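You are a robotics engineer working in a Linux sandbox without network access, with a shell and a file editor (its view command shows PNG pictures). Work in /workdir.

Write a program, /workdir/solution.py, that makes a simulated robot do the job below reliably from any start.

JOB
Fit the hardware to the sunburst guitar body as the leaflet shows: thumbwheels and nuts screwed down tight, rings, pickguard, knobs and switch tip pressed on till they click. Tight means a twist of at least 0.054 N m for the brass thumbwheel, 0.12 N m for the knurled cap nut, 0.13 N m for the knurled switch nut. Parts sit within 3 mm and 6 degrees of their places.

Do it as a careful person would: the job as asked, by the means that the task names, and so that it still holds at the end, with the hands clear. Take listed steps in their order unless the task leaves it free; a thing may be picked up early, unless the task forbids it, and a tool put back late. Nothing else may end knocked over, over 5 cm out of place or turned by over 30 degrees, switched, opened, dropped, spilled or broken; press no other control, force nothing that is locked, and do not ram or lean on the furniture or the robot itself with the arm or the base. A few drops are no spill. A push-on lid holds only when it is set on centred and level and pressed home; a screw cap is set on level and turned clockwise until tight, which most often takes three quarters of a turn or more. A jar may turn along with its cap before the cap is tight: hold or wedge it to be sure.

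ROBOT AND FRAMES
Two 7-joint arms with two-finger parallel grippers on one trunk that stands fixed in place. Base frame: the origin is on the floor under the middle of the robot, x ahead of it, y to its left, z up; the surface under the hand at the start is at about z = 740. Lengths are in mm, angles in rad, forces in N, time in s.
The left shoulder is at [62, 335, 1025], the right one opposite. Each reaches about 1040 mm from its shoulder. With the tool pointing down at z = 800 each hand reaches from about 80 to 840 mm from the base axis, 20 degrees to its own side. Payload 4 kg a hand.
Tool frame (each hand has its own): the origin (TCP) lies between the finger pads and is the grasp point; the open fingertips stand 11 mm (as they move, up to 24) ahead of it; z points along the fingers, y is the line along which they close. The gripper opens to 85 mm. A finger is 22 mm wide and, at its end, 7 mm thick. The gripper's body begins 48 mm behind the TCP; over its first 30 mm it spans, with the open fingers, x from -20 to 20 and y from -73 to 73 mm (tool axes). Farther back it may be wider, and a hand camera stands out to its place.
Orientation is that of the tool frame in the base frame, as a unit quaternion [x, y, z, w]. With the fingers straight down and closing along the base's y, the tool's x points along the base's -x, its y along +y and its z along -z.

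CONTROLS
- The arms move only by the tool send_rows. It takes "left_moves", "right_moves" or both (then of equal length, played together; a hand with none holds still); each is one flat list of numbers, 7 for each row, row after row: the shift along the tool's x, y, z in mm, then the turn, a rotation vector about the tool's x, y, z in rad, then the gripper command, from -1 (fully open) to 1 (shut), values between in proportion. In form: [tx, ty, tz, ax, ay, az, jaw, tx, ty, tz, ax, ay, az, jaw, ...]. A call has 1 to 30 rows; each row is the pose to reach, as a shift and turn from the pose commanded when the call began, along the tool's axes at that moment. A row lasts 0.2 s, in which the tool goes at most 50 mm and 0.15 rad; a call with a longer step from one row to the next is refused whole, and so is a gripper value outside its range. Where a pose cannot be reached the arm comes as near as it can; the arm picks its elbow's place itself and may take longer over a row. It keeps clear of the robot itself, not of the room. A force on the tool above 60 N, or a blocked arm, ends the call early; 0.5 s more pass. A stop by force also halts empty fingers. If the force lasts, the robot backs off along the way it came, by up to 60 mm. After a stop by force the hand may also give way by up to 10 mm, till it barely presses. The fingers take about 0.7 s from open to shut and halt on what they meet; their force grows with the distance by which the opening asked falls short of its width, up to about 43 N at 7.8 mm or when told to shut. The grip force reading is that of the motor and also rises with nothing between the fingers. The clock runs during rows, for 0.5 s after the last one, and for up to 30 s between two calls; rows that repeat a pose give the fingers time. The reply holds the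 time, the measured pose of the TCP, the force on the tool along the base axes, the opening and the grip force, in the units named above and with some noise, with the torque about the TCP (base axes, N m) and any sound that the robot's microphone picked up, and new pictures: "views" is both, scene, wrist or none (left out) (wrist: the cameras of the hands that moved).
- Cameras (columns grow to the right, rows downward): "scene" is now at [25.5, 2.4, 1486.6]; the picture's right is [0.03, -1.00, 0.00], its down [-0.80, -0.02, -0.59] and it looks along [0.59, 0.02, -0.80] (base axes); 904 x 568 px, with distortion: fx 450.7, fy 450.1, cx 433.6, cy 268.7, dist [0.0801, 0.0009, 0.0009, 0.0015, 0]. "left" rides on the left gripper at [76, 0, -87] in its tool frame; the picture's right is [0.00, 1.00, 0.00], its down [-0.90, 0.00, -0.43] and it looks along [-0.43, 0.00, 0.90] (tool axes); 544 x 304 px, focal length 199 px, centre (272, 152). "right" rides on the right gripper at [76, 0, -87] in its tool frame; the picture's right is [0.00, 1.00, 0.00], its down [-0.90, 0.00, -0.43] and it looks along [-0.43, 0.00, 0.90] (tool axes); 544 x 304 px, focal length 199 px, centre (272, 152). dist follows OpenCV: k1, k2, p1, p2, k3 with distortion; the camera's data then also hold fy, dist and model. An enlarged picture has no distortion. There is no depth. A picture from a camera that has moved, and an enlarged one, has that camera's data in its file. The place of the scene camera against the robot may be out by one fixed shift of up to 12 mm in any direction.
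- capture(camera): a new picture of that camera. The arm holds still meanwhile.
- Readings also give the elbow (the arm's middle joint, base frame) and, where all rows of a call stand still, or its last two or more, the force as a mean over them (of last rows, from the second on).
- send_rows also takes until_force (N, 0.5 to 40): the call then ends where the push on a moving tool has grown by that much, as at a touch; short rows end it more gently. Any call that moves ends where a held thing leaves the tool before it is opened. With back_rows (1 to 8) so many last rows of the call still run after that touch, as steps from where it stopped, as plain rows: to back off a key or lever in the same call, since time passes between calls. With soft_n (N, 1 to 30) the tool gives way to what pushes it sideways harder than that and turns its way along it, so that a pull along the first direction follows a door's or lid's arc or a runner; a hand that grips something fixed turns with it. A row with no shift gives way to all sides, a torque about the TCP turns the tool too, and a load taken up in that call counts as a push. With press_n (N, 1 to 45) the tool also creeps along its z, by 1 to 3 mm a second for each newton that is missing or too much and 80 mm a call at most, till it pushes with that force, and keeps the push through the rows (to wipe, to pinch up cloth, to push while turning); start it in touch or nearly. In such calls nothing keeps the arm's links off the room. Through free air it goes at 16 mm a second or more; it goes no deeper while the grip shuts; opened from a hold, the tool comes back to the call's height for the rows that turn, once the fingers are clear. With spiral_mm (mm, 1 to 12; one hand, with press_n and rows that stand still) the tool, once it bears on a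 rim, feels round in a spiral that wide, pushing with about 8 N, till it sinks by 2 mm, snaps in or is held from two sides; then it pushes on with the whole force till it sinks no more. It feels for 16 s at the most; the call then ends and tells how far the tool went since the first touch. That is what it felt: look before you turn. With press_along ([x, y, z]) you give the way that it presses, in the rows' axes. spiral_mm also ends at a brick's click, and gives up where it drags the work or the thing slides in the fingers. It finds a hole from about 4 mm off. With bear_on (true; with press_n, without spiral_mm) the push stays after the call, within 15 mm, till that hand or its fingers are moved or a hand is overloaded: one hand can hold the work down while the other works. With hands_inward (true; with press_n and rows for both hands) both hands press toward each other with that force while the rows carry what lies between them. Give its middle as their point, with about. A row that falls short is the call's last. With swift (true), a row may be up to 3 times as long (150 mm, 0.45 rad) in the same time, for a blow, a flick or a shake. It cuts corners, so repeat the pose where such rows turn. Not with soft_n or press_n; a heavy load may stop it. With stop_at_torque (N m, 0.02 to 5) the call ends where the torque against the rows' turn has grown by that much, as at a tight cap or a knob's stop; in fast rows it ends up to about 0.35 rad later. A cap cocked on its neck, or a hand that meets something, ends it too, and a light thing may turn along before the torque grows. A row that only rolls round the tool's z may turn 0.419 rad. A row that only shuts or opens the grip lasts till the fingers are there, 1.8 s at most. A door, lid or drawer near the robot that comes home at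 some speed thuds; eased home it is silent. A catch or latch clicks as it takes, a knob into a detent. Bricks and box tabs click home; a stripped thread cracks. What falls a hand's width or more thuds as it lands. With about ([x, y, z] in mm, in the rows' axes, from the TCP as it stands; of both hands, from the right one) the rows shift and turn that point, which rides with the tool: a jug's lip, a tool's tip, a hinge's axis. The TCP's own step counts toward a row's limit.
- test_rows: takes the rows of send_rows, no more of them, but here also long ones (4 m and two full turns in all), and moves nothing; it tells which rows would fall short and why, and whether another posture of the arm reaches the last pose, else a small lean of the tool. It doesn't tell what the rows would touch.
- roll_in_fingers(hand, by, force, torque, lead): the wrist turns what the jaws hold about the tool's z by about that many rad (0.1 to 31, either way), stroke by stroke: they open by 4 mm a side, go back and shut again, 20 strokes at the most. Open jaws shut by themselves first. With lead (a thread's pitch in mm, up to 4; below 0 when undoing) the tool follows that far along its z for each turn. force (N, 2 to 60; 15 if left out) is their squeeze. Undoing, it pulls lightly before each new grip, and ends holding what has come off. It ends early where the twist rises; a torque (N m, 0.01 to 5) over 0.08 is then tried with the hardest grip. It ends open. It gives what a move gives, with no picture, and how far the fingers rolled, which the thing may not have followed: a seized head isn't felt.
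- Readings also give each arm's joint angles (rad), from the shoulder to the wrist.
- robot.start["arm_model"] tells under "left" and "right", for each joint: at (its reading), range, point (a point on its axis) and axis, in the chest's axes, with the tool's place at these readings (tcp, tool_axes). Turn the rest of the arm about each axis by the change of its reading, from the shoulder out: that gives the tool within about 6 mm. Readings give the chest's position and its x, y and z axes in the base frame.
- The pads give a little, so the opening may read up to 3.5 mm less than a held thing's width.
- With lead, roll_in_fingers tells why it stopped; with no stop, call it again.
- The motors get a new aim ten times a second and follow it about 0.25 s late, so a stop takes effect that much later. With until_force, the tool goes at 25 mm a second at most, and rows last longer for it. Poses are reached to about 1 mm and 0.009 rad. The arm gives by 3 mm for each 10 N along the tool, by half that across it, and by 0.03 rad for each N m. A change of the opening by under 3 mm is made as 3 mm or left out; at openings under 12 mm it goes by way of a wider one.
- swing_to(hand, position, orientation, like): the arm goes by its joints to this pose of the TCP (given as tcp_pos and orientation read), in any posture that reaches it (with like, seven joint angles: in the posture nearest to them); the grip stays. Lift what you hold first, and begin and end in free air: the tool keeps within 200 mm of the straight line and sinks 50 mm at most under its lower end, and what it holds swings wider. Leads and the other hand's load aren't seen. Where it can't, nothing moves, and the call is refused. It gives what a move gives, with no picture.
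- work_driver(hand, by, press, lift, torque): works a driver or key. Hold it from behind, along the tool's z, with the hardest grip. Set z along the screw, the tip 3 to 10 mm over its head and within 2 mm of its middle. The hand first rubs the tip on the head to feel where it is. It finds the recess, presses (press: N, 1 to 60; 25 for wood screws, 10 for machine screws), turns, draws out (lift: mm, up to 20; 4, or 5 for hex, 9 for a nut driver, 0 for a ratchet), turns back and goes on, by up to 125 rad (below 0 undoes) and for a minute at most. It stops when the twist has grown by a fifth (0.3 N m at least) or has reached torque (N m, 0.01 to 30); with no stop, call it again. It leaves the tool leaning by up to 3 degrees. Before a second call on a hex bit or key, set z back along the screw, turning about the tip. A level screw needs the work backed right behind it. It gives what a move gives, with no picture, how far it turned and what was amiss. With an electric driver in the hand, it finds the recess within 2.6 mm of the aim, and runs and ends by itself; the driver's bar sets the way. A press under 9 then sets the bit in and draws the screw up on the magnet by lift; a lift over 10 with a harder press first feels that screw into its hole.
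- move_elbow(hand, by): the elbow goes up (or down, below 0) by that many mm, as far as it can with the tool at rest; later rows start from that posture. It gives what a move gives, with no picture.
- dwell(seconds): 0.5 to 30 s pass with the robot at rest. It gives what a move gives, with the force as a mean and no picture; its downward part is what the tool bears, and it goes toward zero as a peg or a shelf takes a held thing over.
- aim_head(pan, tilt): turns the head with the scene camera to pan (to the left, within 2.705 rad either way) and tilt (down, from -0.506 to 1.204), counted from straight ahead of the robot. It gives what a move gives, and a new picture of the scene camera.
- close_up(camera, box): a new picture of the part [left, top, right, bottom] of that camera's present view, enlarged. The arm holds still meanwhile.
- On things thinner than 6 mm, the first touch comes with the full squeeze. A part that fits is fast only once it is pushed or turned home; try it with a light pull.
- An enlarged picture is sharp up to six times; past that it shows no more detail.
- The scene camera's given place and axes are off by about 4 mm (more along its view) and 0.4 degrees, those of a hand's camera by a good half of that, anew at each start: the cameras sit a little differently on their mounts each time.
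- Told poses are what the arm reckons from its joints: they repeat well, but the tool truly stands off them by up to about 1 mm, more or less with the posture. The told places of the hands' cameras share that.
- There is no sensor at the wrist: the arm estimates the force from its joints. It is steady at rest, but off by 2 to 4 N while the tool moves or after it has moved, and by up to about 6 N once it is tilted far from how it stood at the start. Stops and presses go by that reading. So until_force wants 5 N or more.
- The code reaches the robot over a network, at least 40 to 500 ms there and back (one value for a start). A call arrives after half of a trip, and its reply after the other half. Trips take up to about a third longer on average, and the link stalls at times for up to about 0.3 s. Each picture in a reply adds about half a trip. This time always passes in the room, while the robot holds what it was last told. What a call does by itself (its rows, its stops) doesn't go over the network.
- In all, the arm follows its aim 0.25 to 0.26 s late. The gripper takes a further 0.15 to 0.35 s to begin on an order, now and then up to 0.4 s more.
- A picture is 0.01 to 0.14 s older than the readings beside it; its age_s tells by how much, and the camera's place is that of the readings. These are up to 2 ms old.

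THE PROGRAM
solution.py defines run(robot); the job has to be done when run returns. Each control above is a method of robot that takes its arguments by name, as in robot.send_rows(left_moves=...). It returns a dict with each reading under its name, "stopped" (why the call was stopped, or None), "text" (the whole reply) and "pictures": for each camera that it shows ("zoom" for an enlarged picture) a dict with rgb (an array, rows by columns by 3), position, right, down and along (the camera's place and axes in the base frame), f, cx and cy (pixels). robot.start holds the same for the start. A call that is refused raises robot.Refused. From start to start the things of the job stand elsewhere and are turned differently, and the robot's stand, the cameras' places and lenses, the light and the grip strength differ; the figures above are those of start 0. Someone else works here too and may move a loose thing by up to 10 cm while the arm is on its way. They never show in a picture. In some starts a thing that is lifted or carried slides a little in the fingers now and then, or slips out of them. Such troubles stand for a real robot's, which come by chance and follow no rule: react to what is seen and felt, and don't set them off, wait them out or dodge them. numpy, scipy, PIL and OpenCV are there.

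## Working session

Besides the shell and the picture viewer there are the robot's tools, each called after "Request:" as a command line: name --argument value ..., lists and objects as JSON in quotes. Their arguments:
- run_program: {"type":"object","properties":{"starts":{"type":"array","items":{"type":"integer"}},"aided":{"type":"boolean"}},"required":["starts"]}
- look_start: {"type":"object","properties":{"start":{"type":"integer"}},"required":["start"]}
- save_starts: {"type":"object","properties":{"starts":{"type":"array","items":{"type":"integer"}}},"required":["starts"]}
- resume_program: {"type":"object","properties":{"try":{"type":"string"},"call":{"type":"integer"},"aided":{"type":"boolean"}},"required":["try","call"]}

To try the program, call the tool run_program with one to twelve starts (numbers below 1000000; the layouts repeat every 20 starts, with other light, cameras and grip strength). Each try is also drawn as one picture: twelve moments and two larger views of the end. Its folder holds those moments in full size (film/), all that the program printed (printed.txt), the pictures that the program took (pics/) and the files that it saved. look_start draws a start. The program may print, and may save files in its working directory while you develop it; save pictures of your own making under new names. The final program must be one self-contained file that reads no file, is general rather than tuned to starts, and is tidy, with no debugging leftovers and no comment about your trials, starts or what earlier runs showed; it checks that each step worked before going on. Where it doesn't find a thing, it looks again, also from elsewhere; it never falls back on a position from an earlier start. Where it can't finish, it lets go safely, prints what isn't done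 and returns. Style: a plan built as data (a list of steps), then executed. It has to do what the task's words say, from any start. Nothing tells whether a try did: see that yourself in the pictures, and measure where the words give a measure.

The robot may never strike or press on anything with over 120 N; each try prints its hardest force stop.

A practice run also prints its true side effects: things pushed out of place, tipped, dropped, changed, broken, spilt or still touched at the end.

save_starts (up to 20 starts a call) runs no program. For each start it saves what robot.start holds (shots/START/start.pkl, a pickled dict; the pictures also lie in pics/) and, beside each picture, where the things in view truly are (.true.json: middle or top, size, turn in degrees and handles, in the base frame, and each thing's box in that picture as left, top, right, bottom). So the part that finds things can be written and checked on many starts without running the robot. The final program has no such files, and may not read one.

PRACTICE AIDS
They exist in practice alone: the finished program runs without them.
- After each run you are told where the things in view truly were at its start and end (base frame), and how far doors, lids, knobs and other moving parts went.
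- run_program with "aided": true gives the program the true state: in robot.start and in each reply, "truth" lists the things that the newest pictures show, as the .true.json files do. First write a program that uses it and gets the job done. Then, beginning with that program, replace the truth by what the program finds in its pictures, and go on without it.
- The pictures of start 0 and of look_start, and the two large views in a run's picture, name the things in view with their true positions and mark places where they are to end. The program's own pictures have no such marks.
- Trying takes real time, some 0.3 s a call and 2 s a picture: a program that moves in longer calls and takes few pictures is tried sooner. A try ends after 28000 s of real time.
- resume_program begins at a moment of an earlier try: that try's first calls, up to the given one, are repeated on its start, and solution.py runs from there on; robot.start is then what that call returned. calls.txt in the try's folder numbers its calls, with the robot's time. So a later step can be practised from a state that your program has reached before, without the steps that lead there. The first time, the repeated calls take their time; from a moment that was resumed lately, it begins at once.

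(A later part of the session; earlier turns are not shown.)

View /tmp/leaf.png

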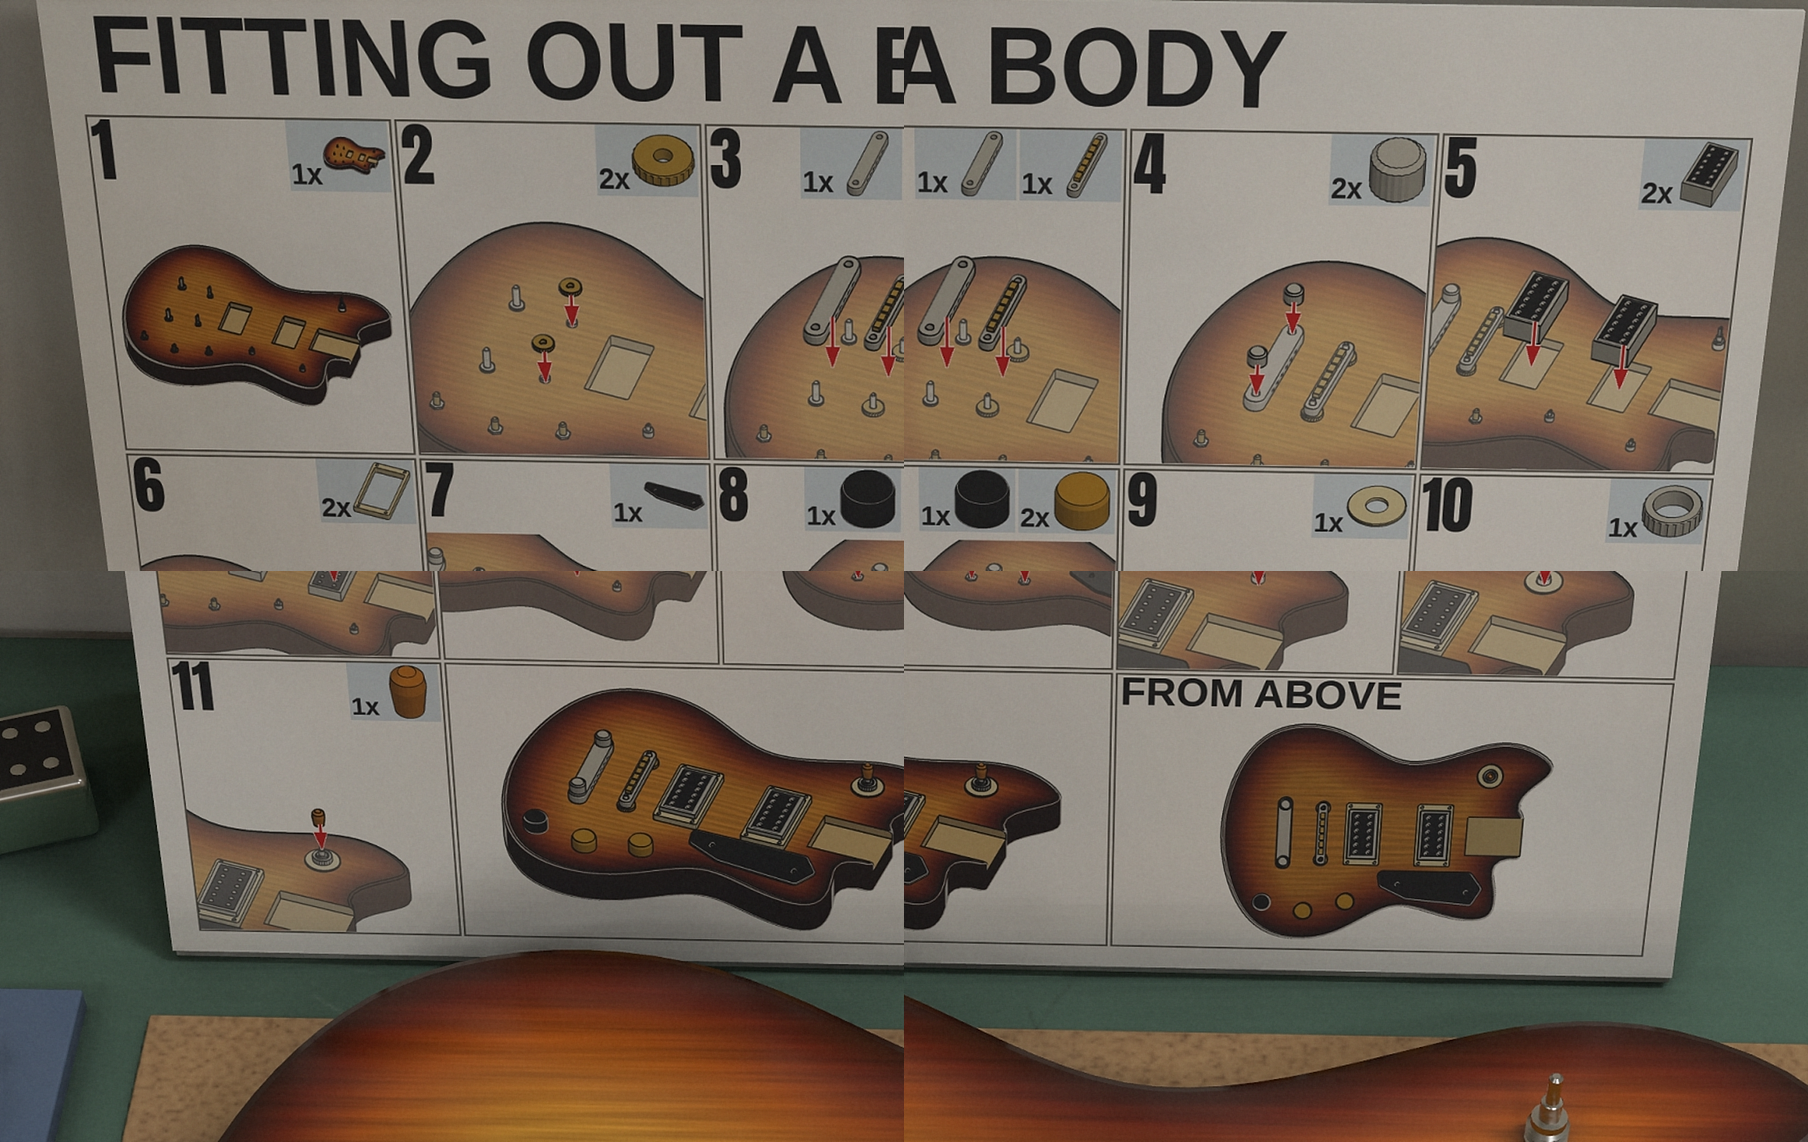

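View /tmp/leaf2.png

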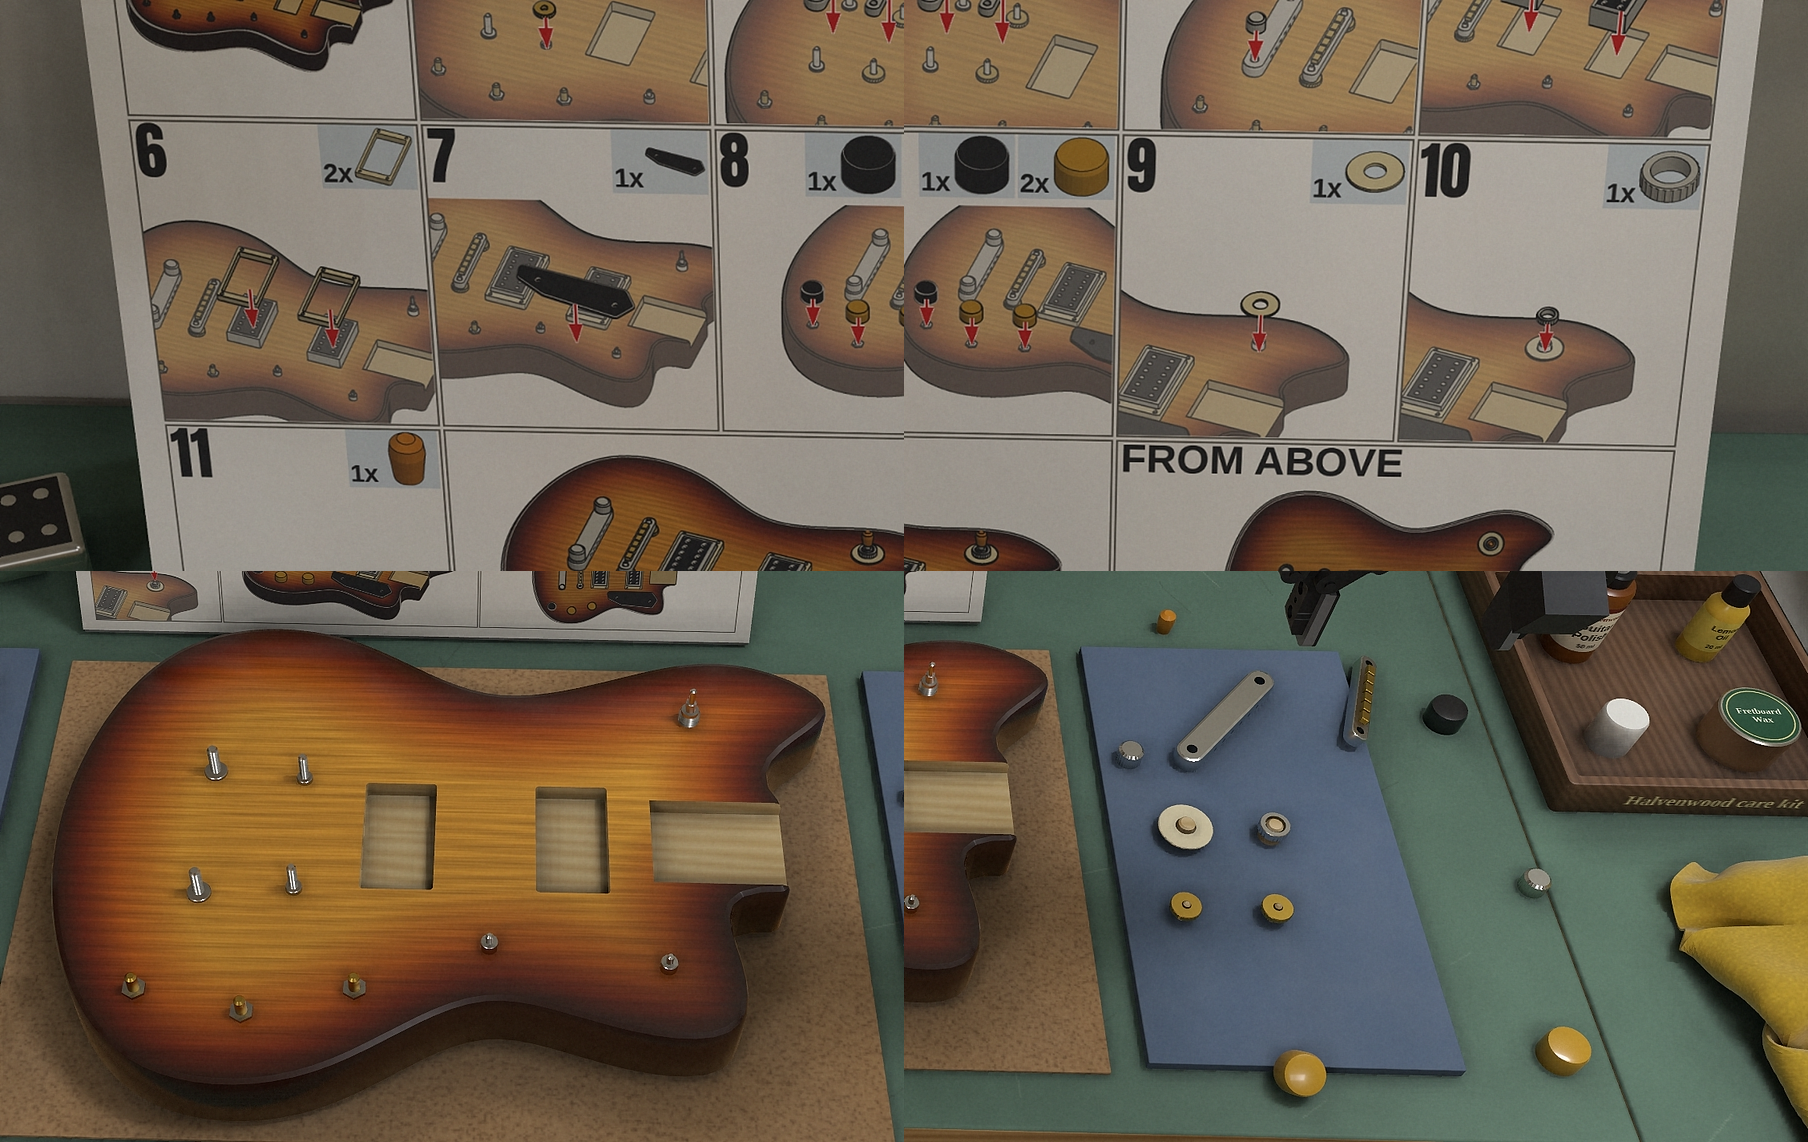

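```bash
cd /workdir; cat > /tmp/a.py <<'EOF'
import pickle, numpy as np, json
from scipy.spatial.transform import Rotation as Rot
np.set_printoptions(precision=3,suppress=True,linewidth=200)
P=pickle.load(open('runs/002_start0/mypics.pkl','rb'))
def back(p,u,v,z):
    d=p['along']+p['right']*(u-p['cx'])/p['f']+p['down']*(v-p['cy'])/p['f']
    return p['position']+d*(z-p['position'][2])/d[2]
for n,(u,v) in dict(stud_far=(216,772),stud_near=(199,893),post_far=(305,779),post_near=(293,888),pot0=(133,988),pot1=(241,1011),pot2=(354,988),pg0=(489,945),pg1=(669,966),sw=(689,721),c0=(368,784),c1=(436,785),c2=(433,889),c3=(360,887),d0=(536,787),d1=(606,788),d2=(609,893),d3=(536,891)).items():
    print(n,back(P['body'],u,v-571,788))
print('tip',back(P['partsR'],1166-904,625-571,745))
print('leaf',back(P['leaf_all'],120,545,742),back(P['leaf_all'],785,555,742))
for i in range(20):
    s=pickle.load(open(f'shots/{i}/start.pkl','rb'))
    o=[]
    for h in ('left','right'):
        R=Rot.from_quat(s[h+'_orientation']).as_matrix(); p=s['pictures'][h]
        o+=[R.T@(p['position']-s[h+'_tcp_pos']),R.T@p['along'],p['f'],p['rgb'].shape[:2], p.get('dist')]
    p=s['pictures']['scene']
    tw=[t['centre'] for t in json.load(open(f'shots/{i}/pics/000_scene.true.json'))['things'] if t['name']=='switch washer']
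    print(i,*o,'|',p['f'],p['position'],s['head pan, tilt'],tw)
EOF
python3 /tmp/a.py
```

```text
stud_far [580.058 144.826 788.   ]
stud_near [500.146 144.563 788.   ]
post_far [576.609  95.944 788.   ]
post_near [504.679  96.34  788.   ]
pot0 [442.364 170.449 788.   ]
pot1 [430.828 115.604 788.   ]
pot2 [445.539  61.013 788.   ]
pg0 [472.706  -5.482 788.   ]
pg1 [462.88  -95.625 788.   ]
sw [ 624.034 -114.998  788.   ]
c0 [574.15   61.532 788.   ]
c1 [574.53   24.667 788.   ]
c2 [506.152  23.94  788.   ]
c3 [506.311  61.74  788.   ]
d0 [574.724 -29.483 788.   ]
d1 [575.134 -67.337 788.   ]
d2 [506.282 -66.936 788.   ]
d3 [506.442 -29.282 788.   ]
tip [ 725.827 -291.962  745.   ]
leaf [725.425 249.244 742.   ] [ 728.977 -164.491  742.   ]
0 [ 75.2     0.325 -87.701] [-0.433  0.004  0.902] 198.7 (304, 544) None [ 76.074  -0.148 -86.948] [-0.433  0.002  0.902] 198.7 (304, 544) None | 450.7 [  25.5    2.4 1486.6] [0.03, 0.934] [[555.0, -276.0, 756.0]]
1 [ 76.1   0.7 -87.5] [-0.429  0.001  0.903] 198.7 (304, 544) None [ 75.325  -0.376 -87.252] [-0.428  0.     0.904] 198.7 (304, 544) None | 345.7 [  27.3  -16.6 1490.9] [-0.197, 0.883] [[610.0, -425.0, 756.0]]
2 [ 76.825   0.129 -87.854] [-0.428 -0.004  0.904] 198.7 (304, 544) None [ 75.3  -0.5 -86.9] [-0.429 -0.002  0.903] 198.7 (304, 544) None | 344.3 [  24.5   -5.3 1485.7] [-0.066, 0.946] [[560.0, -325.0, 756.0]]
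3 [ 75.4     0.725 -87.602] [-0.43  -0.     0.903] 198.7 (304, 544) None [ 76.4  -0.2 -87. ] [-0.43  -0.     0.903] 198.7 (304, 544) None | 474.2 [  19.6   -5.8 1480.4] [-0.077, 1.014] [[460.0, -275.0, 756.0]]
4 [ 74.8  -0.2 -87.6] [-0.431  0.     0.902] 198.7 (304, 544) None [ 76.001   0.522 -86.999] [-0.431  0.     0.903] 198.7 (304, 544) None | 378.1 [  27.3   -5.5 1489.1] [-0.066, 0.904] [[560.0, -375.0, 756.0]]
5 [ 76.074  -0.8   -87.148] [-0.431  0.001  0.902] 198.7 (304, 544) None [ 75.5   0.2 -87.2] [-0.431  0.     0.902] 198.7 (304, 544) None | 339.7 [  36.6   -8.8 1503.5] [-0.094, 0.742] [[560.0, -425.0, 756.0]]
6 [ 76.275   0.675 -87.346] [-0.434 -0.001  0.901] 198.7 (304, 544) None [ 75.8  -0.3 -86.9] [-0.432 -0.     0.902] 198.7 (304, 544) None | 368.1 [  25.6   -2.2 1486.8] [-0.028, 0.932] [[560.0, -375.0, 756.0]]
7 [ 75.275   0.7   -87.45 ] [-0.431 -0.     0.902] 198.7 (304, 544) None [ 76.127   0.073 -86.552] [-0.429 -0.002  0.903] 198.7 (304, 544) None | 356.2 [  26.5    7.5 1488.4] [0.091, 0.913] [[660.0, -275.0, 756.0]]
8 [ 76.277  -0.748 -87.748] [-0.432  0.001  0.902] 198.7 (304, 544) None [ 75.426   0.5   -86.951] [-0.429  0.001  0.903] 198.7 (304, 544) None | 451.8 [  25.5  -16.3 1488.8] [-0.197, 0.909] [[560.0, -375.0, 756.0]]
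9 [ 75.    0.  -87.5] [-0.429  0.001  0.903] 198.7 (304, 544) None [ 76.226   0.131 -86.953] [-0.43   0.     0.903] 198.7 (304, 544) None | 467.4 [  23.5   -3.3 1484.5] [-0.042, 0.96] [[510.0, -325.0, 756.0]]
10 [ 75.1  -0.2 -87.4] [-0.431 -0.001  0.902] 198.7 (304, 544) None [ 76.026   0.4   -86.952] [-0.43  -0.001  0.903] 198.7 (304, 544) None | 400.2 [  17.7    5.5 1478.5] [0.075, 1.038] [[460.0, -275.0, 756.0]]
11 [ 75.199   0.35  -87.2  ] [-0.431 -0.001  0.902] 198.7 (304, 544) None [ 76.026   0.6   -86.852] [-0.43  -0.001  0.903] 198.7 (304, 544) None | 457.9 [  17.    -2.1 1477.7] [-0.03, 1.051] [[460.0, -275.0, 756.0]]
12 [ 76.425  -0.7   -87.753] [-0.431  0.001  0.903] 198.7 (304, 544) None [ 75.3   0.1 -87. ] [-0.432  0.     0.902] 198.7 (304, 544) None | 396.1 [  19.8   -3.9 1480.6] [-0.051, 1.011] [[510.0, -375.0, 756.0]]
13 [ 75.1  -0.5 -87.4] [-0.429 -0.     0.903] 198.7 (304, 544) None [ 75.325   0.402 -87.051] [-0.428  0.     0.904] 198.7 (304, 544) None | 429.1 [  19.1   -8.  1480.1] [-0.106, 1.018] [[460.0, -375.0, 756.0]]
14 [ 74.977  -0.45  -87.65 ] [-0.431 -0.001  0.903] 198.7 (304, 544) None [ 75.7   0.4 -86.8] [-0.43  -0.001  0.903] 198.7 (304, 544) None | 353.2 [  20.3   -4.5 1481. ] [-0.059, 1.005] [[460.0, -275.0, 756.0]]
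15 [ 75.   -0.1 -87.9] [-0.43   0.001  0.903] 198.7 (304, 544) None [ 75.826   0.3   -87.052] [-0.43   0.001  0.903] 198.7 (304, 544) None | 435.5 [  28.4  -16.1 1492.3] [-0.19, 0.866] [[660.0, -425.0, 756.0]]
16 [ 74.726  -0.15  -87.35 ] [-0.429 -0.     0.903] 198.7 (304, 544) None [ 75.899   0.452 -86.9  ] [-0.431 -0.001  0.902] 198.7 (304, 544) None | 446.4 [  22.5  -12.2 1484.3] [-0.155, 0.963] [[560.0, -375.0, 756.0]]
17 [ 75.099   0.55  -87.4  ] [-0.429  0.     0.903] 198.7 (304, 544) None [ 76.127  -0.248 -86.952] [-0.429  0.     0.903] 198.7 (304, 544) None | 462.0 [  28.   -13.6 1491.3] [-0.161, 0.88] [[669.0, -429.0, 756.0]]
18 [ 75.      0.775 -87.599] [-0.431 -0.     0.902] 198.7 (304, 544) None [ 76.1  -0.2 -87.1] [-0.432 -0.     0.902] 198.7 (304, 544) None | 363.4 [  23.9    2.2 1485. ] [0.028, 0.955] [[560.0, -275.0, 756.0]]
19 [ 74.9   0.  -87.4] [-0.43   0.001  0.903] 198.7 (304, 544) None [ 75.525   0.4   -87.351] [-0.429  0.     0.903] 198.7 (304, 544) None | 353.3 [  21.6    5.5 1482.5] [0.07, 0.986] [[560.0, -275.0, 756.0]]
```

```bash
cd /workdir; cat > dev/lib0.py <<'EOF'
import numpy as np, cv2, pickle, time
from scipy.spatial.transform import Rotation as Rot
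np.set_printoptions(precision=2,suppress=True,linewidth=200)
def Rz(a): return Rot.from_euler('z', a).as_matrix()
def Rdown(yaw=0.0,pitch=0.0):
    return Rz(yaw) @ np.diag([-1.0, 1.0, -1.0]) @ Rot.from_euler('y', pitch).as_matrix()
CAM=np.array([76.,0,-87]); ALONG=np.array([-0.43,0,0.903])
class A:
    def __init__(s, robot):
        s.r=robot; s.last=robot.start; s.jaw={'left':-1,'right':-1}; s.pics={}; s.yaw={'left':0.,'right':0.}; s.t0=time.time()
    def pose(s,h):
        return np.array(s.last[h+'_tcp_pos'],float), Rot.from_quat(s.last[h+'_orientation']).as_matrix()
    def curyaw(s,h):
        R=s.pose(h)[1]; y=np.arctan2(-R[0,1],R[1,1])
        s.yaw[h]+= (y-s.yaw[h]+np.pi)%(2*np.pi)-np.pi
        return s.yaw[h]
    def curpitch(s,h):
        M=Rdown(s.curyaw(h)).T@s.pose(h)[1]
        return np.arctan2(M[0,2],M[2,2])
    def go(s,h,p,yaw=None,pitch=None,jaw=None,step=45,astep=0.14,hold=1,**kw):
        p=np.array(p,float)
        if jaw is not None: s.jaw[h]=jaw
        if yaw is None: yaw=s.curyaw(h)
        if pitch is None: pitch=s.curpitch(h)
        while True:
            p0,R0=s.pose(h); y0=s.curyaw(h); t0=s.curpitch(h)
            n=int(max(1,np.ceil(np.linalg.norm(p-p0)/step),np.ceil(np.hypot(yaw-y0,pitch-t0)/astep)))
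            idx=list(range(1,n+1))+[n]*hold
            full=len(idx)<=30 and abs(yaw-y0)<2.9
            if not full: idx=idx[:min(18,n-1)]
            rows=[]
            for i in idx:
                k=i/n
                rows+=list(R0.T@(p-p0)*k)+list(Rot.from_matrix(R0.T@Rdown(y0+(yaw-y0)*k,t0+(pitch-t0)*k)).as_rotvec())+[s.jaw[h]]
            s.last=s.r.send_rows(**{h+'_moves':[float(x) for x in rows]},**kw)
            s.yaw[h]=y0+(yaw-y0)*idx[-1]/n
            if full or s.last['stopped']: return s.last
    def rel(s,h,d,n=1,hold=1,jaw=None,rot=(0,0,0),**kw):
        if jaw is not None: s.jaw[h]=jaw
        R0=s.pose(h)[1]; rows=[]
        for i in list(range(1,n+1))+[n]*hold:
            rows+=list(R0.T@np.array(d,float)*i/n)+list(np.array(rot)*i/n)+[s.jaw[h]]
        s.last=s.r.send_rows(**{h+'_moves':[float(x) for x in rows]},**kw)
        return s.last
    def grip(s,h,w,n=1):
        return s.rel(h,(0,0,0),n=n,hold=0,jaw=float(np.clip(1-2*w/85,-1,1)))
    def st(s,h,tag=''):
        l=s.last
        extra=[x for x in l['text'].split('\n') if not x.startswith(('left_','right_','chest','head','t:','left joints','right joints'))]
        print(f"[{l['t']:.1f}/{time.time()-s.t0:.0f}]",tag,l[h+'_tcp_pos'],'yaw %.3f'%s.curyaw(h),'F',l[h+'_ft_force'],'T',l[h+'_ft_torque'],'w',l[h+'_gripper_width'],'f',l[h+'_finger_force'],'q7',l[h+'_joint angles'][6],l['stopped'],extra)
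    def snap(s,name,cam,box=None):
        r=s.r.capture(camera=cam) if box is None else s.r.close_up(camera=cam,box=[int(round(b)) for b in box])
        p=dict(r['pictures'][cam if box is None else 'zoom'])
        if cam!='scene':
            p['tcp'],p['R']=s.pose(cam); p['q']=s.last[cam+'_joint angles']; p['width']=s.last[cam+'_gripper_width']
        p['truth']=r.get('truth')
        s.pics[name]=p
        cv2.imwrite(name+'.png',p['rgb'][:,:,::-1])
        return p
    def zoomat(s,name,h,pt,zoom=6):
        p,R=s.pose(h); v=R.T@(np.array(pt,float)-p)-CAM
        z=v@ALONG; u=272+198.7*v[1]/z; w=152+198.7*(v@np.array([-0.903,0,-0.43]))/z
        hw,hh=272/zoom,152/zoom
        u=np.clip(u,hw,544-hw); w=np.clip(w,hh,304-hh)
        return s.snap(name,h,[u-hw,w-hh,u+hw,w+hh])
    def save(s):
        pickle.dump(s.pics,open('mypics.pkl','wb'))
EOF
cat dev/lib0.py > solution.py; cat >> solution.py <<'EOF'
def run(robot):
    a=A(robot)
    a.go('left',[450,420,950],0.6); a.st('left')
    F=dict(stud=[500,144,795],post=[504,96,795],pot=[445,61,795],pg=[472,-5,793],sw=[624,-115,800],cav=[540,43,788])
    h='right'
    for yaw in (0.0,1.57,3.14):
        a.go(h,[520,0,1000],yaw); a.st(h)
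        a.snap(f'body_{yaw:.0f}',h)
        for n,p in F.items():
            if n=='sw' and yaw>3: continue
            a.go(h,np.array(p)+[0,0,45],yaw); a.st(h,n); print(a.last[h+'_joint angles'])
            a.zoomat(f'{n}_{yaw:.0f}',h,p,6 if n!='cav' else 2.5)
        a.rel(h,[0,0,80],n=2)
    a.save()
EOF
```

```text
(no output)
```

Request:
run_program --starts '[0]' --aided true

```text
start 0: the program ran to its end; ended at 34 s after 44 calls; force stops 0; side effects: none; picture: runs/003_start0/film.png
truly, at the start (base frame, mm): chrome pickup middle [799.0, 328.0, 752.0], turned 19.0 degrees; chrome pickup middle [433.0, 298.0, 760.0], turned -8.0 degrees; saddle bridge middle [666.0, -414.0, 754.0], turned 66.0 degrees; tailpiece bar middle [645.0, -316.0, 754.0], turned 47.0 degrees; switch washer middle [555.0, -276.0, 756.0], turned -90.0 degrees; pickup ring middle [497.0, 506.0, 748.0], turned -125.0 degrees; pickup ring middle [416.0, 410.0, 752.0], turned 101.0 degrees; black pickguard middle [676.0, 372.0, 757.0], turned -90.0 degrees; brass thumbwheel middle [495.0, -321.0, 757.0], turned -90.0 degrees; knurled cap nut middle [614.0, -249.0, 754.0], turned -97.0 degrees; brass thumbwheel middle [495.0, -266.0, 757.0], turned -90.0 degrees; knurled cap nut middle [525.0, -489.0, 746.0], turned -45.0 degrees; gold volume knob middle [409.0, -470.0, 748.0], turned 134.0 degrees; gold volume knob middle [388.0, -313.0, 753.0], turned -102.0 degrees; black tone knob middle [659.0, -470.0, 748.0], turned -1.0 degrees; knurled switch nut middle [555.0, -331.0, 758.0], turned -90.0 degrees
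truly, at the end (base frame, mm): chrome pickup middle [799.0, 328.0, 752.0], turned 19.0 degrees; chrome pickup middle [433.0, 298.0, 760.0], turned -8.0 degrees; saddle bridge middle [666.0, -414.0, 754.0], turned 66.0 degrees; tailpiece bar middle [645.0, -316.0, 754.0], turned 47.0 degrees; switch washer middle [555.0, -276.0, 756.0], turned -90.0 degrees; pickup ring middle [497.0, 506.0, 748.0], turned -125.0 degrees; pickup ring middle [416.0, 410.0, 752.0], turned 101.0 degrees; black pickguard middle [676.0, 372.0, 757.0], turned -90.0 degrees; brass thumbwheel middle [495.0, -321.0, 757.0], turned -90.0 degrees; knurled cap nut middle [614.0, -249.0, 754.0], turned -97.0 degrees; brass thumbwheel middle [495.0, -266.0, 757.0], turned -90.0 degrees; knurled cap nut middle [525.0, -489.0, 746.0], turned -45.0 degrees; gold volume knob middle [388.0, -313.0, 753.0], turned -102.0 degrees; black tone knob middle [659.0, -470.0, 748.0], turned -1.0 degrees; knurled switch nut middle [555.0, -331.0, 758.0], turned -90.0 degrees; switch tip middle [739.0, -294.0, 749.0], turned -166.0 degrees
.415, 1.578, 1.868, 3.056]
[25.4/44] sw [449.1, 50.6, 838.8] yaw 1.569 F [0.7, 0.6, 0.9] T [-0.02, 0.1, -0.22] w 85.0 f 0.1 q7 3.06 None ['right hand out of reach, approached as far as the arm can: row 1 (row 1: joint 7 at its end (1 is at the shoulder); short by 37.0 mm and 0.0 rad)']
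[0.227, 1.529, -1.871, 1.417, 1.576, 1.868, 3.06]
[26.3/45] cav [451.0, 49.3, 837.8] yaw 1.559 F [-0.9, 0.9, 0.7] T [-0.11, -0.12, -0.14] w 85.0 f 0.1 q7 3.058 None ['right hand out of reach, approached as far as the arm can: row 1 (row 1: joint 7 at its end (1 is at the shoulder); short by 29.0 mm and 0.0 rad)']
[0.223, 1.531, -1.869, 1.415, 1.578, 1.864, 3.058]
[28.1/50]  [450.1, 47.3, 867.4] yaw 1.557 F [-1.3, -0.4, 0.7] T [-0.01, -0.23, -0.29] w 85.0 f 0.0 q7 3.06 None ['right hand out of reach, approached as far as the arm can: row 1 (row 1: joint 6, 7 at its end (1 is at the shoulder); short by 13.0 mm and 0.122 rad)']
[29.0/52] stud [449.7, 47.6, 867.5] yaw 1.557 F [-0.6, 1.0, 0.4] T [-0.17, -0.11, -0.22] w 85.0 f 0.1 q7 3.06 None ['right hand out of reach, approached as far as the arm can: row 1 (row 1: joint 6, 7 at its end (1 is at the shoulder); short by 9.0 mm and 0.14 rad)']
[0.278, 1.58, -2.059, 1.389, 1.674, 2.046, 3.06]
[30.0/54] post [449.6, 47.6, 867.5] yaw 1.557 F [-0.7, 0.9, 0.4] T [-0.17, -0.11, -0.22] w 85.0 f 0.0 q7 3.06 None ['right hand out of reach, approached as far as the arm can: row 1 (row 1: joint 6, 7 at its end (1 is at the shoulder); short by 7.0 mm and 0.14 rad)']
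[0.278, 1.58, -2.059, 1.389, 1.674, 2.046, 3.06]
[30.9/56] pot [449.6, 47.6, 867.5] yaw 1.557 F [-0.6, 1.0, 0.4] T [-0.17, -0.09, -0.23] w 85.0 f 0.1 q7 3.06 None ['right hand out of reach, approached as far as the arm can: row 1 (row 1: joint 6, 7 at its end (1 is at the shoulder); short by 3.0 mm and 0.14 rad)']
[0.278, 1.58, -2.059, 1.389, 1.674, 2.046, 3.06]
[31.8/58] pg [449.7, 47.6, 867.5] yaw 1.557 F [-0.6, 1.0, 0.4] T [-0.16, -0.1, -0.24] w 85.0 f 0.1 q7 3.06 None ['right hand out of reach, approached as far as the arm can: row 1 (row 1: joint 6, 7 at its end (1 is at the shoulder); short by 5.0 mm and 0.14 rad)']
[0.278, 1.58, -2.059, 1.389, 1.674, 2.046, 3.06]
[32.8/60] cav [449.6, 47.6, 867.5] yaw 1.557 F [-0.6, 1.0, 0.4] T [-0.15, -0.13, -0.23] w 85.0 f 0.0 q7 3.06 None ['right hand out of reach, approached as far as the arm can: row 1 (row 1: joint 6, 7 at its end (1 is at the shoulder); short by 8.0 mm and 0.14 rad)']
[0.278, 1.58, -2.059, 1.389, 1.674, 2.046, 3.06]
```

```bash
cd /workdir; cut -c1-260 runs/003_start0/printed.txt | head -32; python3 - <<'EOF'
import pickle
P=pickle.load(open('/workdir/runs/003_start0/mypics.pkl','rb'))
for k,p in P.items():
    print(k,p['rgb'].shape,p['f'],[ (t['name'],t['centre'],t['size'],t['yaw']) for t in (p['truth'] or {}).get('things',[])] if isinstance(p['truth'],dict) else [(t['name'],t['centre'],t['size'],t['yaw']) for t in p['truth'] or []][:0])
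print(P['body_0']['truth'])
EOF
```

```text
[2.9/3]  [449.5, 419.9, 950.3] yaw 0.597 F [1.3, 0.3, -0.1] T [-0.12, 0.15, -0.03] w 85.0 f 0.2 q7 2.724 None []
[5.2/6]  [519.7, 0.3, 999.4] yaw 0.004 F [-0.3, 0.0, 0.4] T [0.17, 0.16, 0.08] w 85.0 f 0.1 q7 2.173 None []
[7.3/10] stud [501.0, 143.6, 840.4] yaw -0.004 F [0.4, -0.1, 0.8] T [-0.01, -0.02, -0.13] w 85.0 f 0.1 q7 1.997 None []
[0.564, 1.093, -0.731, 0.913, 0.658, 1.325, 1.997]
[8.6/13] post [504.0, 95.9, 840.8] yaw -0.004 F [0.0, 0.6, 0.7] T [-0.07, 0.08, -0.14] w 85.0 f 0.1 q7 1.983 None []
[0.447, 1.031, -0.77, 1.093, 0.681, 1.25, 1.983]
[9.9/15] pot [444.8, 60.1, 839.5] yaw 0.004 F [0.7, 0.8, 0.1] T [-0.18, 0.25, -0.08] w 85.0 f 0.1 q7 1.866 None []
[0.393, 0.913, -0.78, 1.395, 0.675, 1.115, 1.866]
[11.3/17] pg [472.3, -4.6, 838.8] yaw 0.004 F [-0.7, 0.4, 0.0] T [-0.17, 0.05, -0.11] w 85.0 f 0.0 q7 1.96 None []
[0.232, 0.876, -0.796, 1.494, 0.679, 1.061, 1.96]
[13.4/21] sw [623.3, -115.7, 844.5] yaw -0.004 F [0.2, -0.2, 0.8] T [0.04, 0.13, -0.12] w 85.0 f 0.1 q7 2.363 None []
[0.023, 1.011, -0.787, 1.145, 0.684, 1.239, 2.363]
[15.3/24] cav [540.3, 43.6, 831.6] yaw -0.004 F [1.1, -0.2, -0.2] T [-0.13, 0.28, -0.04] w 85.0 f 0.0 q7 2.08 None []
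[0.344, 1.028, -0.749, 1.126, 0.672, 1.223, 2.08]
[19.9/32]  [524.1, 7.9, 981.5] yaw 1.247 F [0.0, 0.2, -0.2] T [-0.07, 0.15, -0.07] w 85.0 f 0.1 q7 3.06 None ['right hand out of reach, approached as far as the arm can: row 10 (row 10: joint 6, 7 at its end (1 is at the shoulder); short by 3.0 mm and 0.07 rad
[20.9/34] stud [518.8, 21.9, 966.7] yaw 1.273 F [0.7, 1.0, 0.6] T [-0.06, 0.18, -0.12] w 85.0 f 0.0 q7 3.054 None ['right hand out of reach, approached as far as the arm can: row 1 (row 1: joint 6, 7 at its end (1 is at the shoulder); short by 20.0 mm and 0.03
[0.234, 1.344, -1.998, 1.075, 1.566, 2.047, 3.054]
[21.8/36] post [516.6, 27.8, 956.3] yaw 1.290 F [0.7, -0.2, 0.7] T [-0.01, 0.24, 0.02] w 85.0 f 0.0 q7 3.058 None ['right hand out of reach, approached as far as the arm can: row 1 (row 1: joint 6, 7 at its end (1 is at the shoulder); short by 24.0 mm and 0.05
[0.246, 1.372, -2.016, 1.089, 1.595, 2.049, 3.058]
[23.6/40] pot [444.4, 60.1, 839.6] yaw 1.568 F [0.6, -0.2, 0.6] T [-0.14, 0.2, -0.07] w 85.0 f 0.1 q7 3.054 None []
[0.244, 1.511, -1.845, 1.401, 1.559, 1.843, 3.054]
[24.5/42] pg [446.7, 53.7, 838.5] yaw 1.568 F [-1.2, 1.3, 0.4] T [-0.29, -0.09, -0.12] w 85.0 f 0.1 q7 3.056 None ['right hand out of reach, approached as far as the arm can: row 1 (row 1: joint 7 at its end (1 is at the shoulder); short by 28.0 mm and 0.0 rad
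[0.236, 1.531, -1.873, 1.415, 1.578, 1.868, 3.056]
[25.4/44] sw [449.1, 50.6, 838.8] yaw 1.569 F [0.7, 0.6, 0.9] T [-0.02, 0.1, -0.22] w 85.0 f 0.1 q7 3.06 None ['right hand out of reach, approached as far as the arm can: row 1 (row 1: joint 7 at its end (1 is at the shoulder); short by 37.0 mm and 0.0 rad)']
[0.227, 1.529, -1.871, 1.417, 1.576, 1.868, 3.06]
[26.3/45] cav [451.0, 49.3, 837.8] yaw 1.559 F [-0.9, 0.9, 0.7] T [-0.11, -0.12, -0.14] w 85.0 f 0.1 q7 3.058 None ['right hand out of reach, approached as far as the arm can: row 1 (row 1: joint 7 at its end (1 is at the shoulder); short by 29.0 mm and 0.0 ra
[0.223, 1.531, -1.869, 1.415, 1.578, 1.864, 3.058]
[28.1/50]  [450.1, 47.3, 867.4] yaw 1.557 F [-1.3, -0.4, 0.7] T [-0.01, -0.23, -0.29] w 85.0 f 0.0 q7 3.06 None ['right hand out of reach, approached as far as the arm can: row 1 (row 1: joint 6, 7 at its end (1 is at the shoulder); short by 13.0 mm and 0.122 
[29.0/52] stud [449.7, 47.6, 867.5] yaw 1.557 F [-0.6, 1.0, 0.4] T [-0.17, -0.11, -0.22] w 85.0 f 0.1 q7 3.06 None ['right hand out of reach, approached as far as the arm can: row 1 (row 1: joint 6, 7 at its end (1 is at the shoulder); short by 9.0 mm and 0.14
[0.278, 1.58, -2.059, 1.389, 1.674, 2.046, 3.06]
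[30.0/54] post [449.6, 47.6, 867.5] yaw 1.557 F [-0.7, 0.9, 0.4] T [-0.17, -0.11, -0.22] w 85.0 f 0.0 q7 3.06 None ['right hand out of reach, approached as far as the arm can: row 1 (row 1: joint 6, 7 at its end (1 is at the shoulder); short by 7.0 mm and 0.14
[0.278, 1.58, -2.059, 1.389, 1.674, 2.046, 3.06]
body_0 (304, 544, 3) 198.7 []
stud_0 (304, 544, 3) 1187.9 []
post_0 (304, 544, 3) 1201.1 []
pot_0 (304, 544, 3) 1187.9 []
pg_0 (304, 544, 3) 1184.4 []
sw_0 (304, 544, 3) 1184.4 []
cav_0 (304, 544, 3) 495.1 []
body_2 (304, 544, 3) 198.7 []
stud_2 (304, 544, 3) 1184.4 []
post_2 (304, 544, 3) 1184.4 []
pot_2 (304, 544, 3) 1184.4 []
pg_2 (304, 544, 3) 1201.1 []
sw_2 (304, 544, 3) 1184.4 []
cav_2 (304, 544, 3) 495.1 []
body_3 (304, 544, 3) 198.7 []
stud_3 (304, 544, 3) 1184.4 []
post_3 (304, 544, 3) 1184.4 []
pot_3 (304, 544, 3) 1201.1 []
pg_3 (304, 544, 3) 1184.4 []
cav_3 (304, 544, 3) 495.8 []
[{'name': 'chrome pickup', 'centre': [799.0, 328.0, 752.0], 'size': [38.0, 70.0, 24.0], 'yaw': 19.0, 'tilt': 0, 'foot_top_z': [740.0, 764.0]}, {'name': 'chrome pickup', 'centre': [433.0, 298.0, 760.0], 'size': [38.0, 70.0, 24.0], 'yaw': -8.0, 'tilt': 0, 'foot_top_z': [748.0, 772.0]}, {'name': 'saddle bridge', 'centre': [666.0, -414.0, 754.0], 'size': [13.0, 89.0, 14.0], 'yaw': 66.0, 'tilt': 22, 'foot_top_z': [739.0, 769.0]}, {'name': 'tailpiece bar', 'centre': [645.0, -316.0, 754.0], 'size': [19.0, 103.0, 12.0], 'yaw': 47.0, 'tilt': 0, 'foot_top_z': [748.0, 760.0]}, {'name': 'switch washer', 'centre': [555.0, -276.0, 756.0], 'size': [34.0, 34.0, 2.0], 'yaw': -90.0, 'tilt': 0, 'foot_top_z': [755.0, 757.0]}, {'name': 'pickup ring', 'centre': [497.0, 506.0, 748.0], 'size': [47.0, 89.0, 8.0], 'yaw': -125.0, 'tilt': 6, 'foot_top_z': [740.0, 757.0]}, {'name': 'pickup ring', 'centre': [416.0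, 410.0, 752.0], 'size': [47.0, 89.0, 8.0], 'yaw': 101.0, 'tilt': 0, 'foot_top_z': [748.0, 756.0]}, {'name': 'black pickguard', 'centre': [676.0, 372.0, 757.0], 'size': [140.0, 48.0, 3.0], 'yaw': -90.0, 'tilt': 0, 'foot_top_z': [756.0, 759.0]}, {'name': 'brass thumbwheel', 'centre': [495.0, -321.0, 757.0], 'size': [19.0, 19.0, 4.0], 'yaw': -90.0, 'tilt': 0, 'foot_top_z': [755.0, 759.0]}, {'name': 'knurled cap nut', 'centre': [614.0, -249.0, 754.0], 'size': [16.0, 16.0, 12.0], 'yaw': -97.0, 'tilt': 0, 'foot_top_z': [748.0, 760.0]}, {'name': 'brass thumbwheel', 'centre': [495.0, -266.0, 757.0], 'size': [19.0, 19.0, 4.0], 'yaw': -90.0, 'tilt': 0, 'foot_top_z': [755.0, 759.0]}, {'name': 'knurled cap nut', 'centre': [525.0, -489.0, 746.0], 'size': [16.0, 16.0, 12.0], 'yaw': -45.0, 'tilt': 0, 'foot_top_z': [740.0, 752.0]}, {'name': 'gold volume knob', 'centre': [409.0, -470.0, 748.0], 'size': [25.0, 25.0, 15.0], 'yaw': 134.0, 'tilt': 0, 'foot_top_z': [740.0, 755.0]}, {'name': 'gold volume knob', 'centre': [388.0, -313.0, 753.0], 'size': [25.0, 25.0, 15.0], 'yaw': -102.0, 'tilt': 32, 'foot_top_z': [738.0, 767.0]}, {'name': 'black tone knob', 'centre': [659.0, -470.0, 748.0], 'size': [25.0, 25.0, 15.0], 'yaw': -1.0, 'tilt': 0, 'foot_top_z': [740.0, 755.0]}, {'name': 'knurled switch nut', 'centre': [555.0, -331.0, 758.0], 'size': [19.0, 19.0, 6.0], 'yaw': -90.0, 'tilt': 0, 'foot_top_z': [755.0, 761.0]}]
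```

```bash
cd /workdir; cat > dev/sheet.py <<'EOF'
import sys, cv2, numpy as np, os
def sheet(files,out,cols=3,scale=1.0):
    ims=[]
    for f in files:
        im=cv2.imread(f) if isinstance(f,str) else f[1]
        if im is None: continue
        name=os.path.basename(f)[:-4] if isinstance(f,str) else f[0]
        if scale!=1: im=cv2.resize(im,None,fx=scale,fy=scale,interpolation=cv2.INTER_AREA if scale<1 else cv2.INTER_CUBIC)
        im=im.copy(); cv2.putText(im,name,(4,14),0,0.45,(0,0,0),3); cv2.putText(im,name,(4,14),0,0.45,(0,255,255),1); ims.append(im)
    h=max(i.shape[0] for i in ims); w=max(i.shape[1] for i in ims)
    W=np.zeros((h*((len(ims)+cols-1)//cols),w*cols,3),np.uint8)
    for k,i in enumerate(ims): W[k//cols*h:k//cols*h+i.shape[0],k%cols*w:k%cols*w+i.shape[1]]=i
    cv2.imwrite(out,W)
if __name__=='__main__':
    sheet(sys.argv[4:],sys.argv[1],int(sys.argv[2]),float(sys.argv[3]))
EOF
cd runs/003_start0; python3 ../../dev/sheet.py /tmp/s.png 3 1 stud_0.png post_0.png pot_0.png pg_0.png sw_0.png cav_0.png body_0.png pot_2.png
```

```text
(no output)
```

View /tmp/s.png

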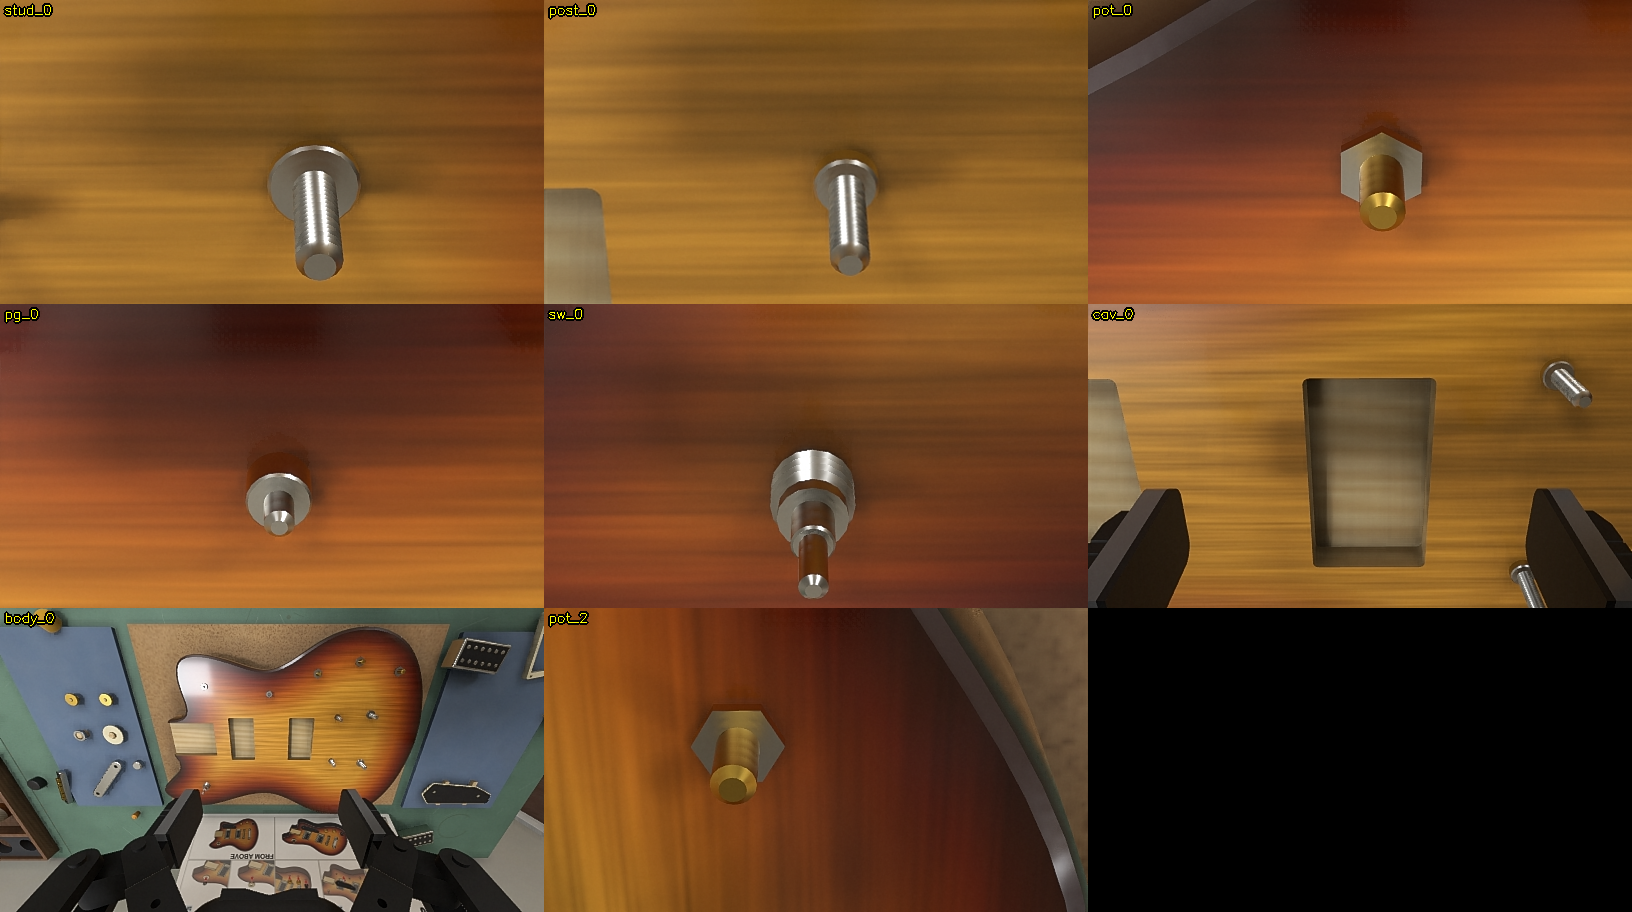

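```bash
cd /workdir; cat dev/lib0.py > solution.py; cat >> solution.py <<'EOF'
def run(robot):
    a=A(robot)
    a.go('left',[450,420,950],0.6)
    F=dict(stud0=[498,144,795],stud1=[579,144,795],post0=[502,96,795],post1=[576,96,795],pot0=[442,170,793],pot1=[430,115,793],pot2=[445,61,793],pg0=[470,-5,793],pg1=[461,-95,793],sw=[622,-115,800],cav0=[540,43,788],cav1=[540,-48,788])
    h='right'
    for k,yaw in enumerate((0.0,-1.57,-3.14)):
        a.go(h,[520,0,980],yaw); a.st(h)
        a.snap(f'R_body_{k}',h)
        for n,p in F.items():
            a.go(h,np.array(p)+[0,0,45],yaw,hold=2); a.st(h,n)
            a.zoomat(f'R_{n}_{k}',h,p,6 if n[:3]!='cav' else 2.5)
        a.rel(h,[0,0,80],n=2)
    G=dict(wheel=([495,-266,757],6),swnut=([555,-331,758],6),washer=([555,-276,756],5),cap=([614,-249,754],6),tail=([645,-316,754],2),gold=([409,-470,748],6),goldt=([388,-313,753],6),tip=([739,-294,749],6),bridge=([666,-414,754],2.2),cap2=([525,-489,746],6))
    a.go(h,[520,-300,950],-3.14)
    for k,yaw in ((2,-3.14),(1,-1.57),(0,0.0)):
        a.go(h,[520,-300,950],yaw)
        for n,(p,z) in G.items():
            if k==2 and n in ('tip','bridge'): continue
            a.go(h,np.array(p)+[0,0,60],yaw,hold=2); a.st(h,n)
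            a.zoomat(f'R_{n}_{k}',h,p,z)
        a.rel(h,[0,0,80],n=2)
    a.go(h,[450,-400,980],0)
    h='left'
    G=dict(pickup=([433,298,760],2.5),ring=([416,410,752],2.2),guard=([676,372,757],1.7))
    for k,yaw in enumerate((0.0,1.57,3.14)):
        a.go(h,[500,350,950],yaw)
        for n,(p,z) in G.items():
            a.go(h,np.array(p)+[0,0,60],yaw,hold=2); a.st(h,n)
            a.zoomat(f'L_{n}_{k}',h,p,z)
        a.rel(h,[0,0,80],n=2)
    a.save()
EOF
```

```text
(no output)
```

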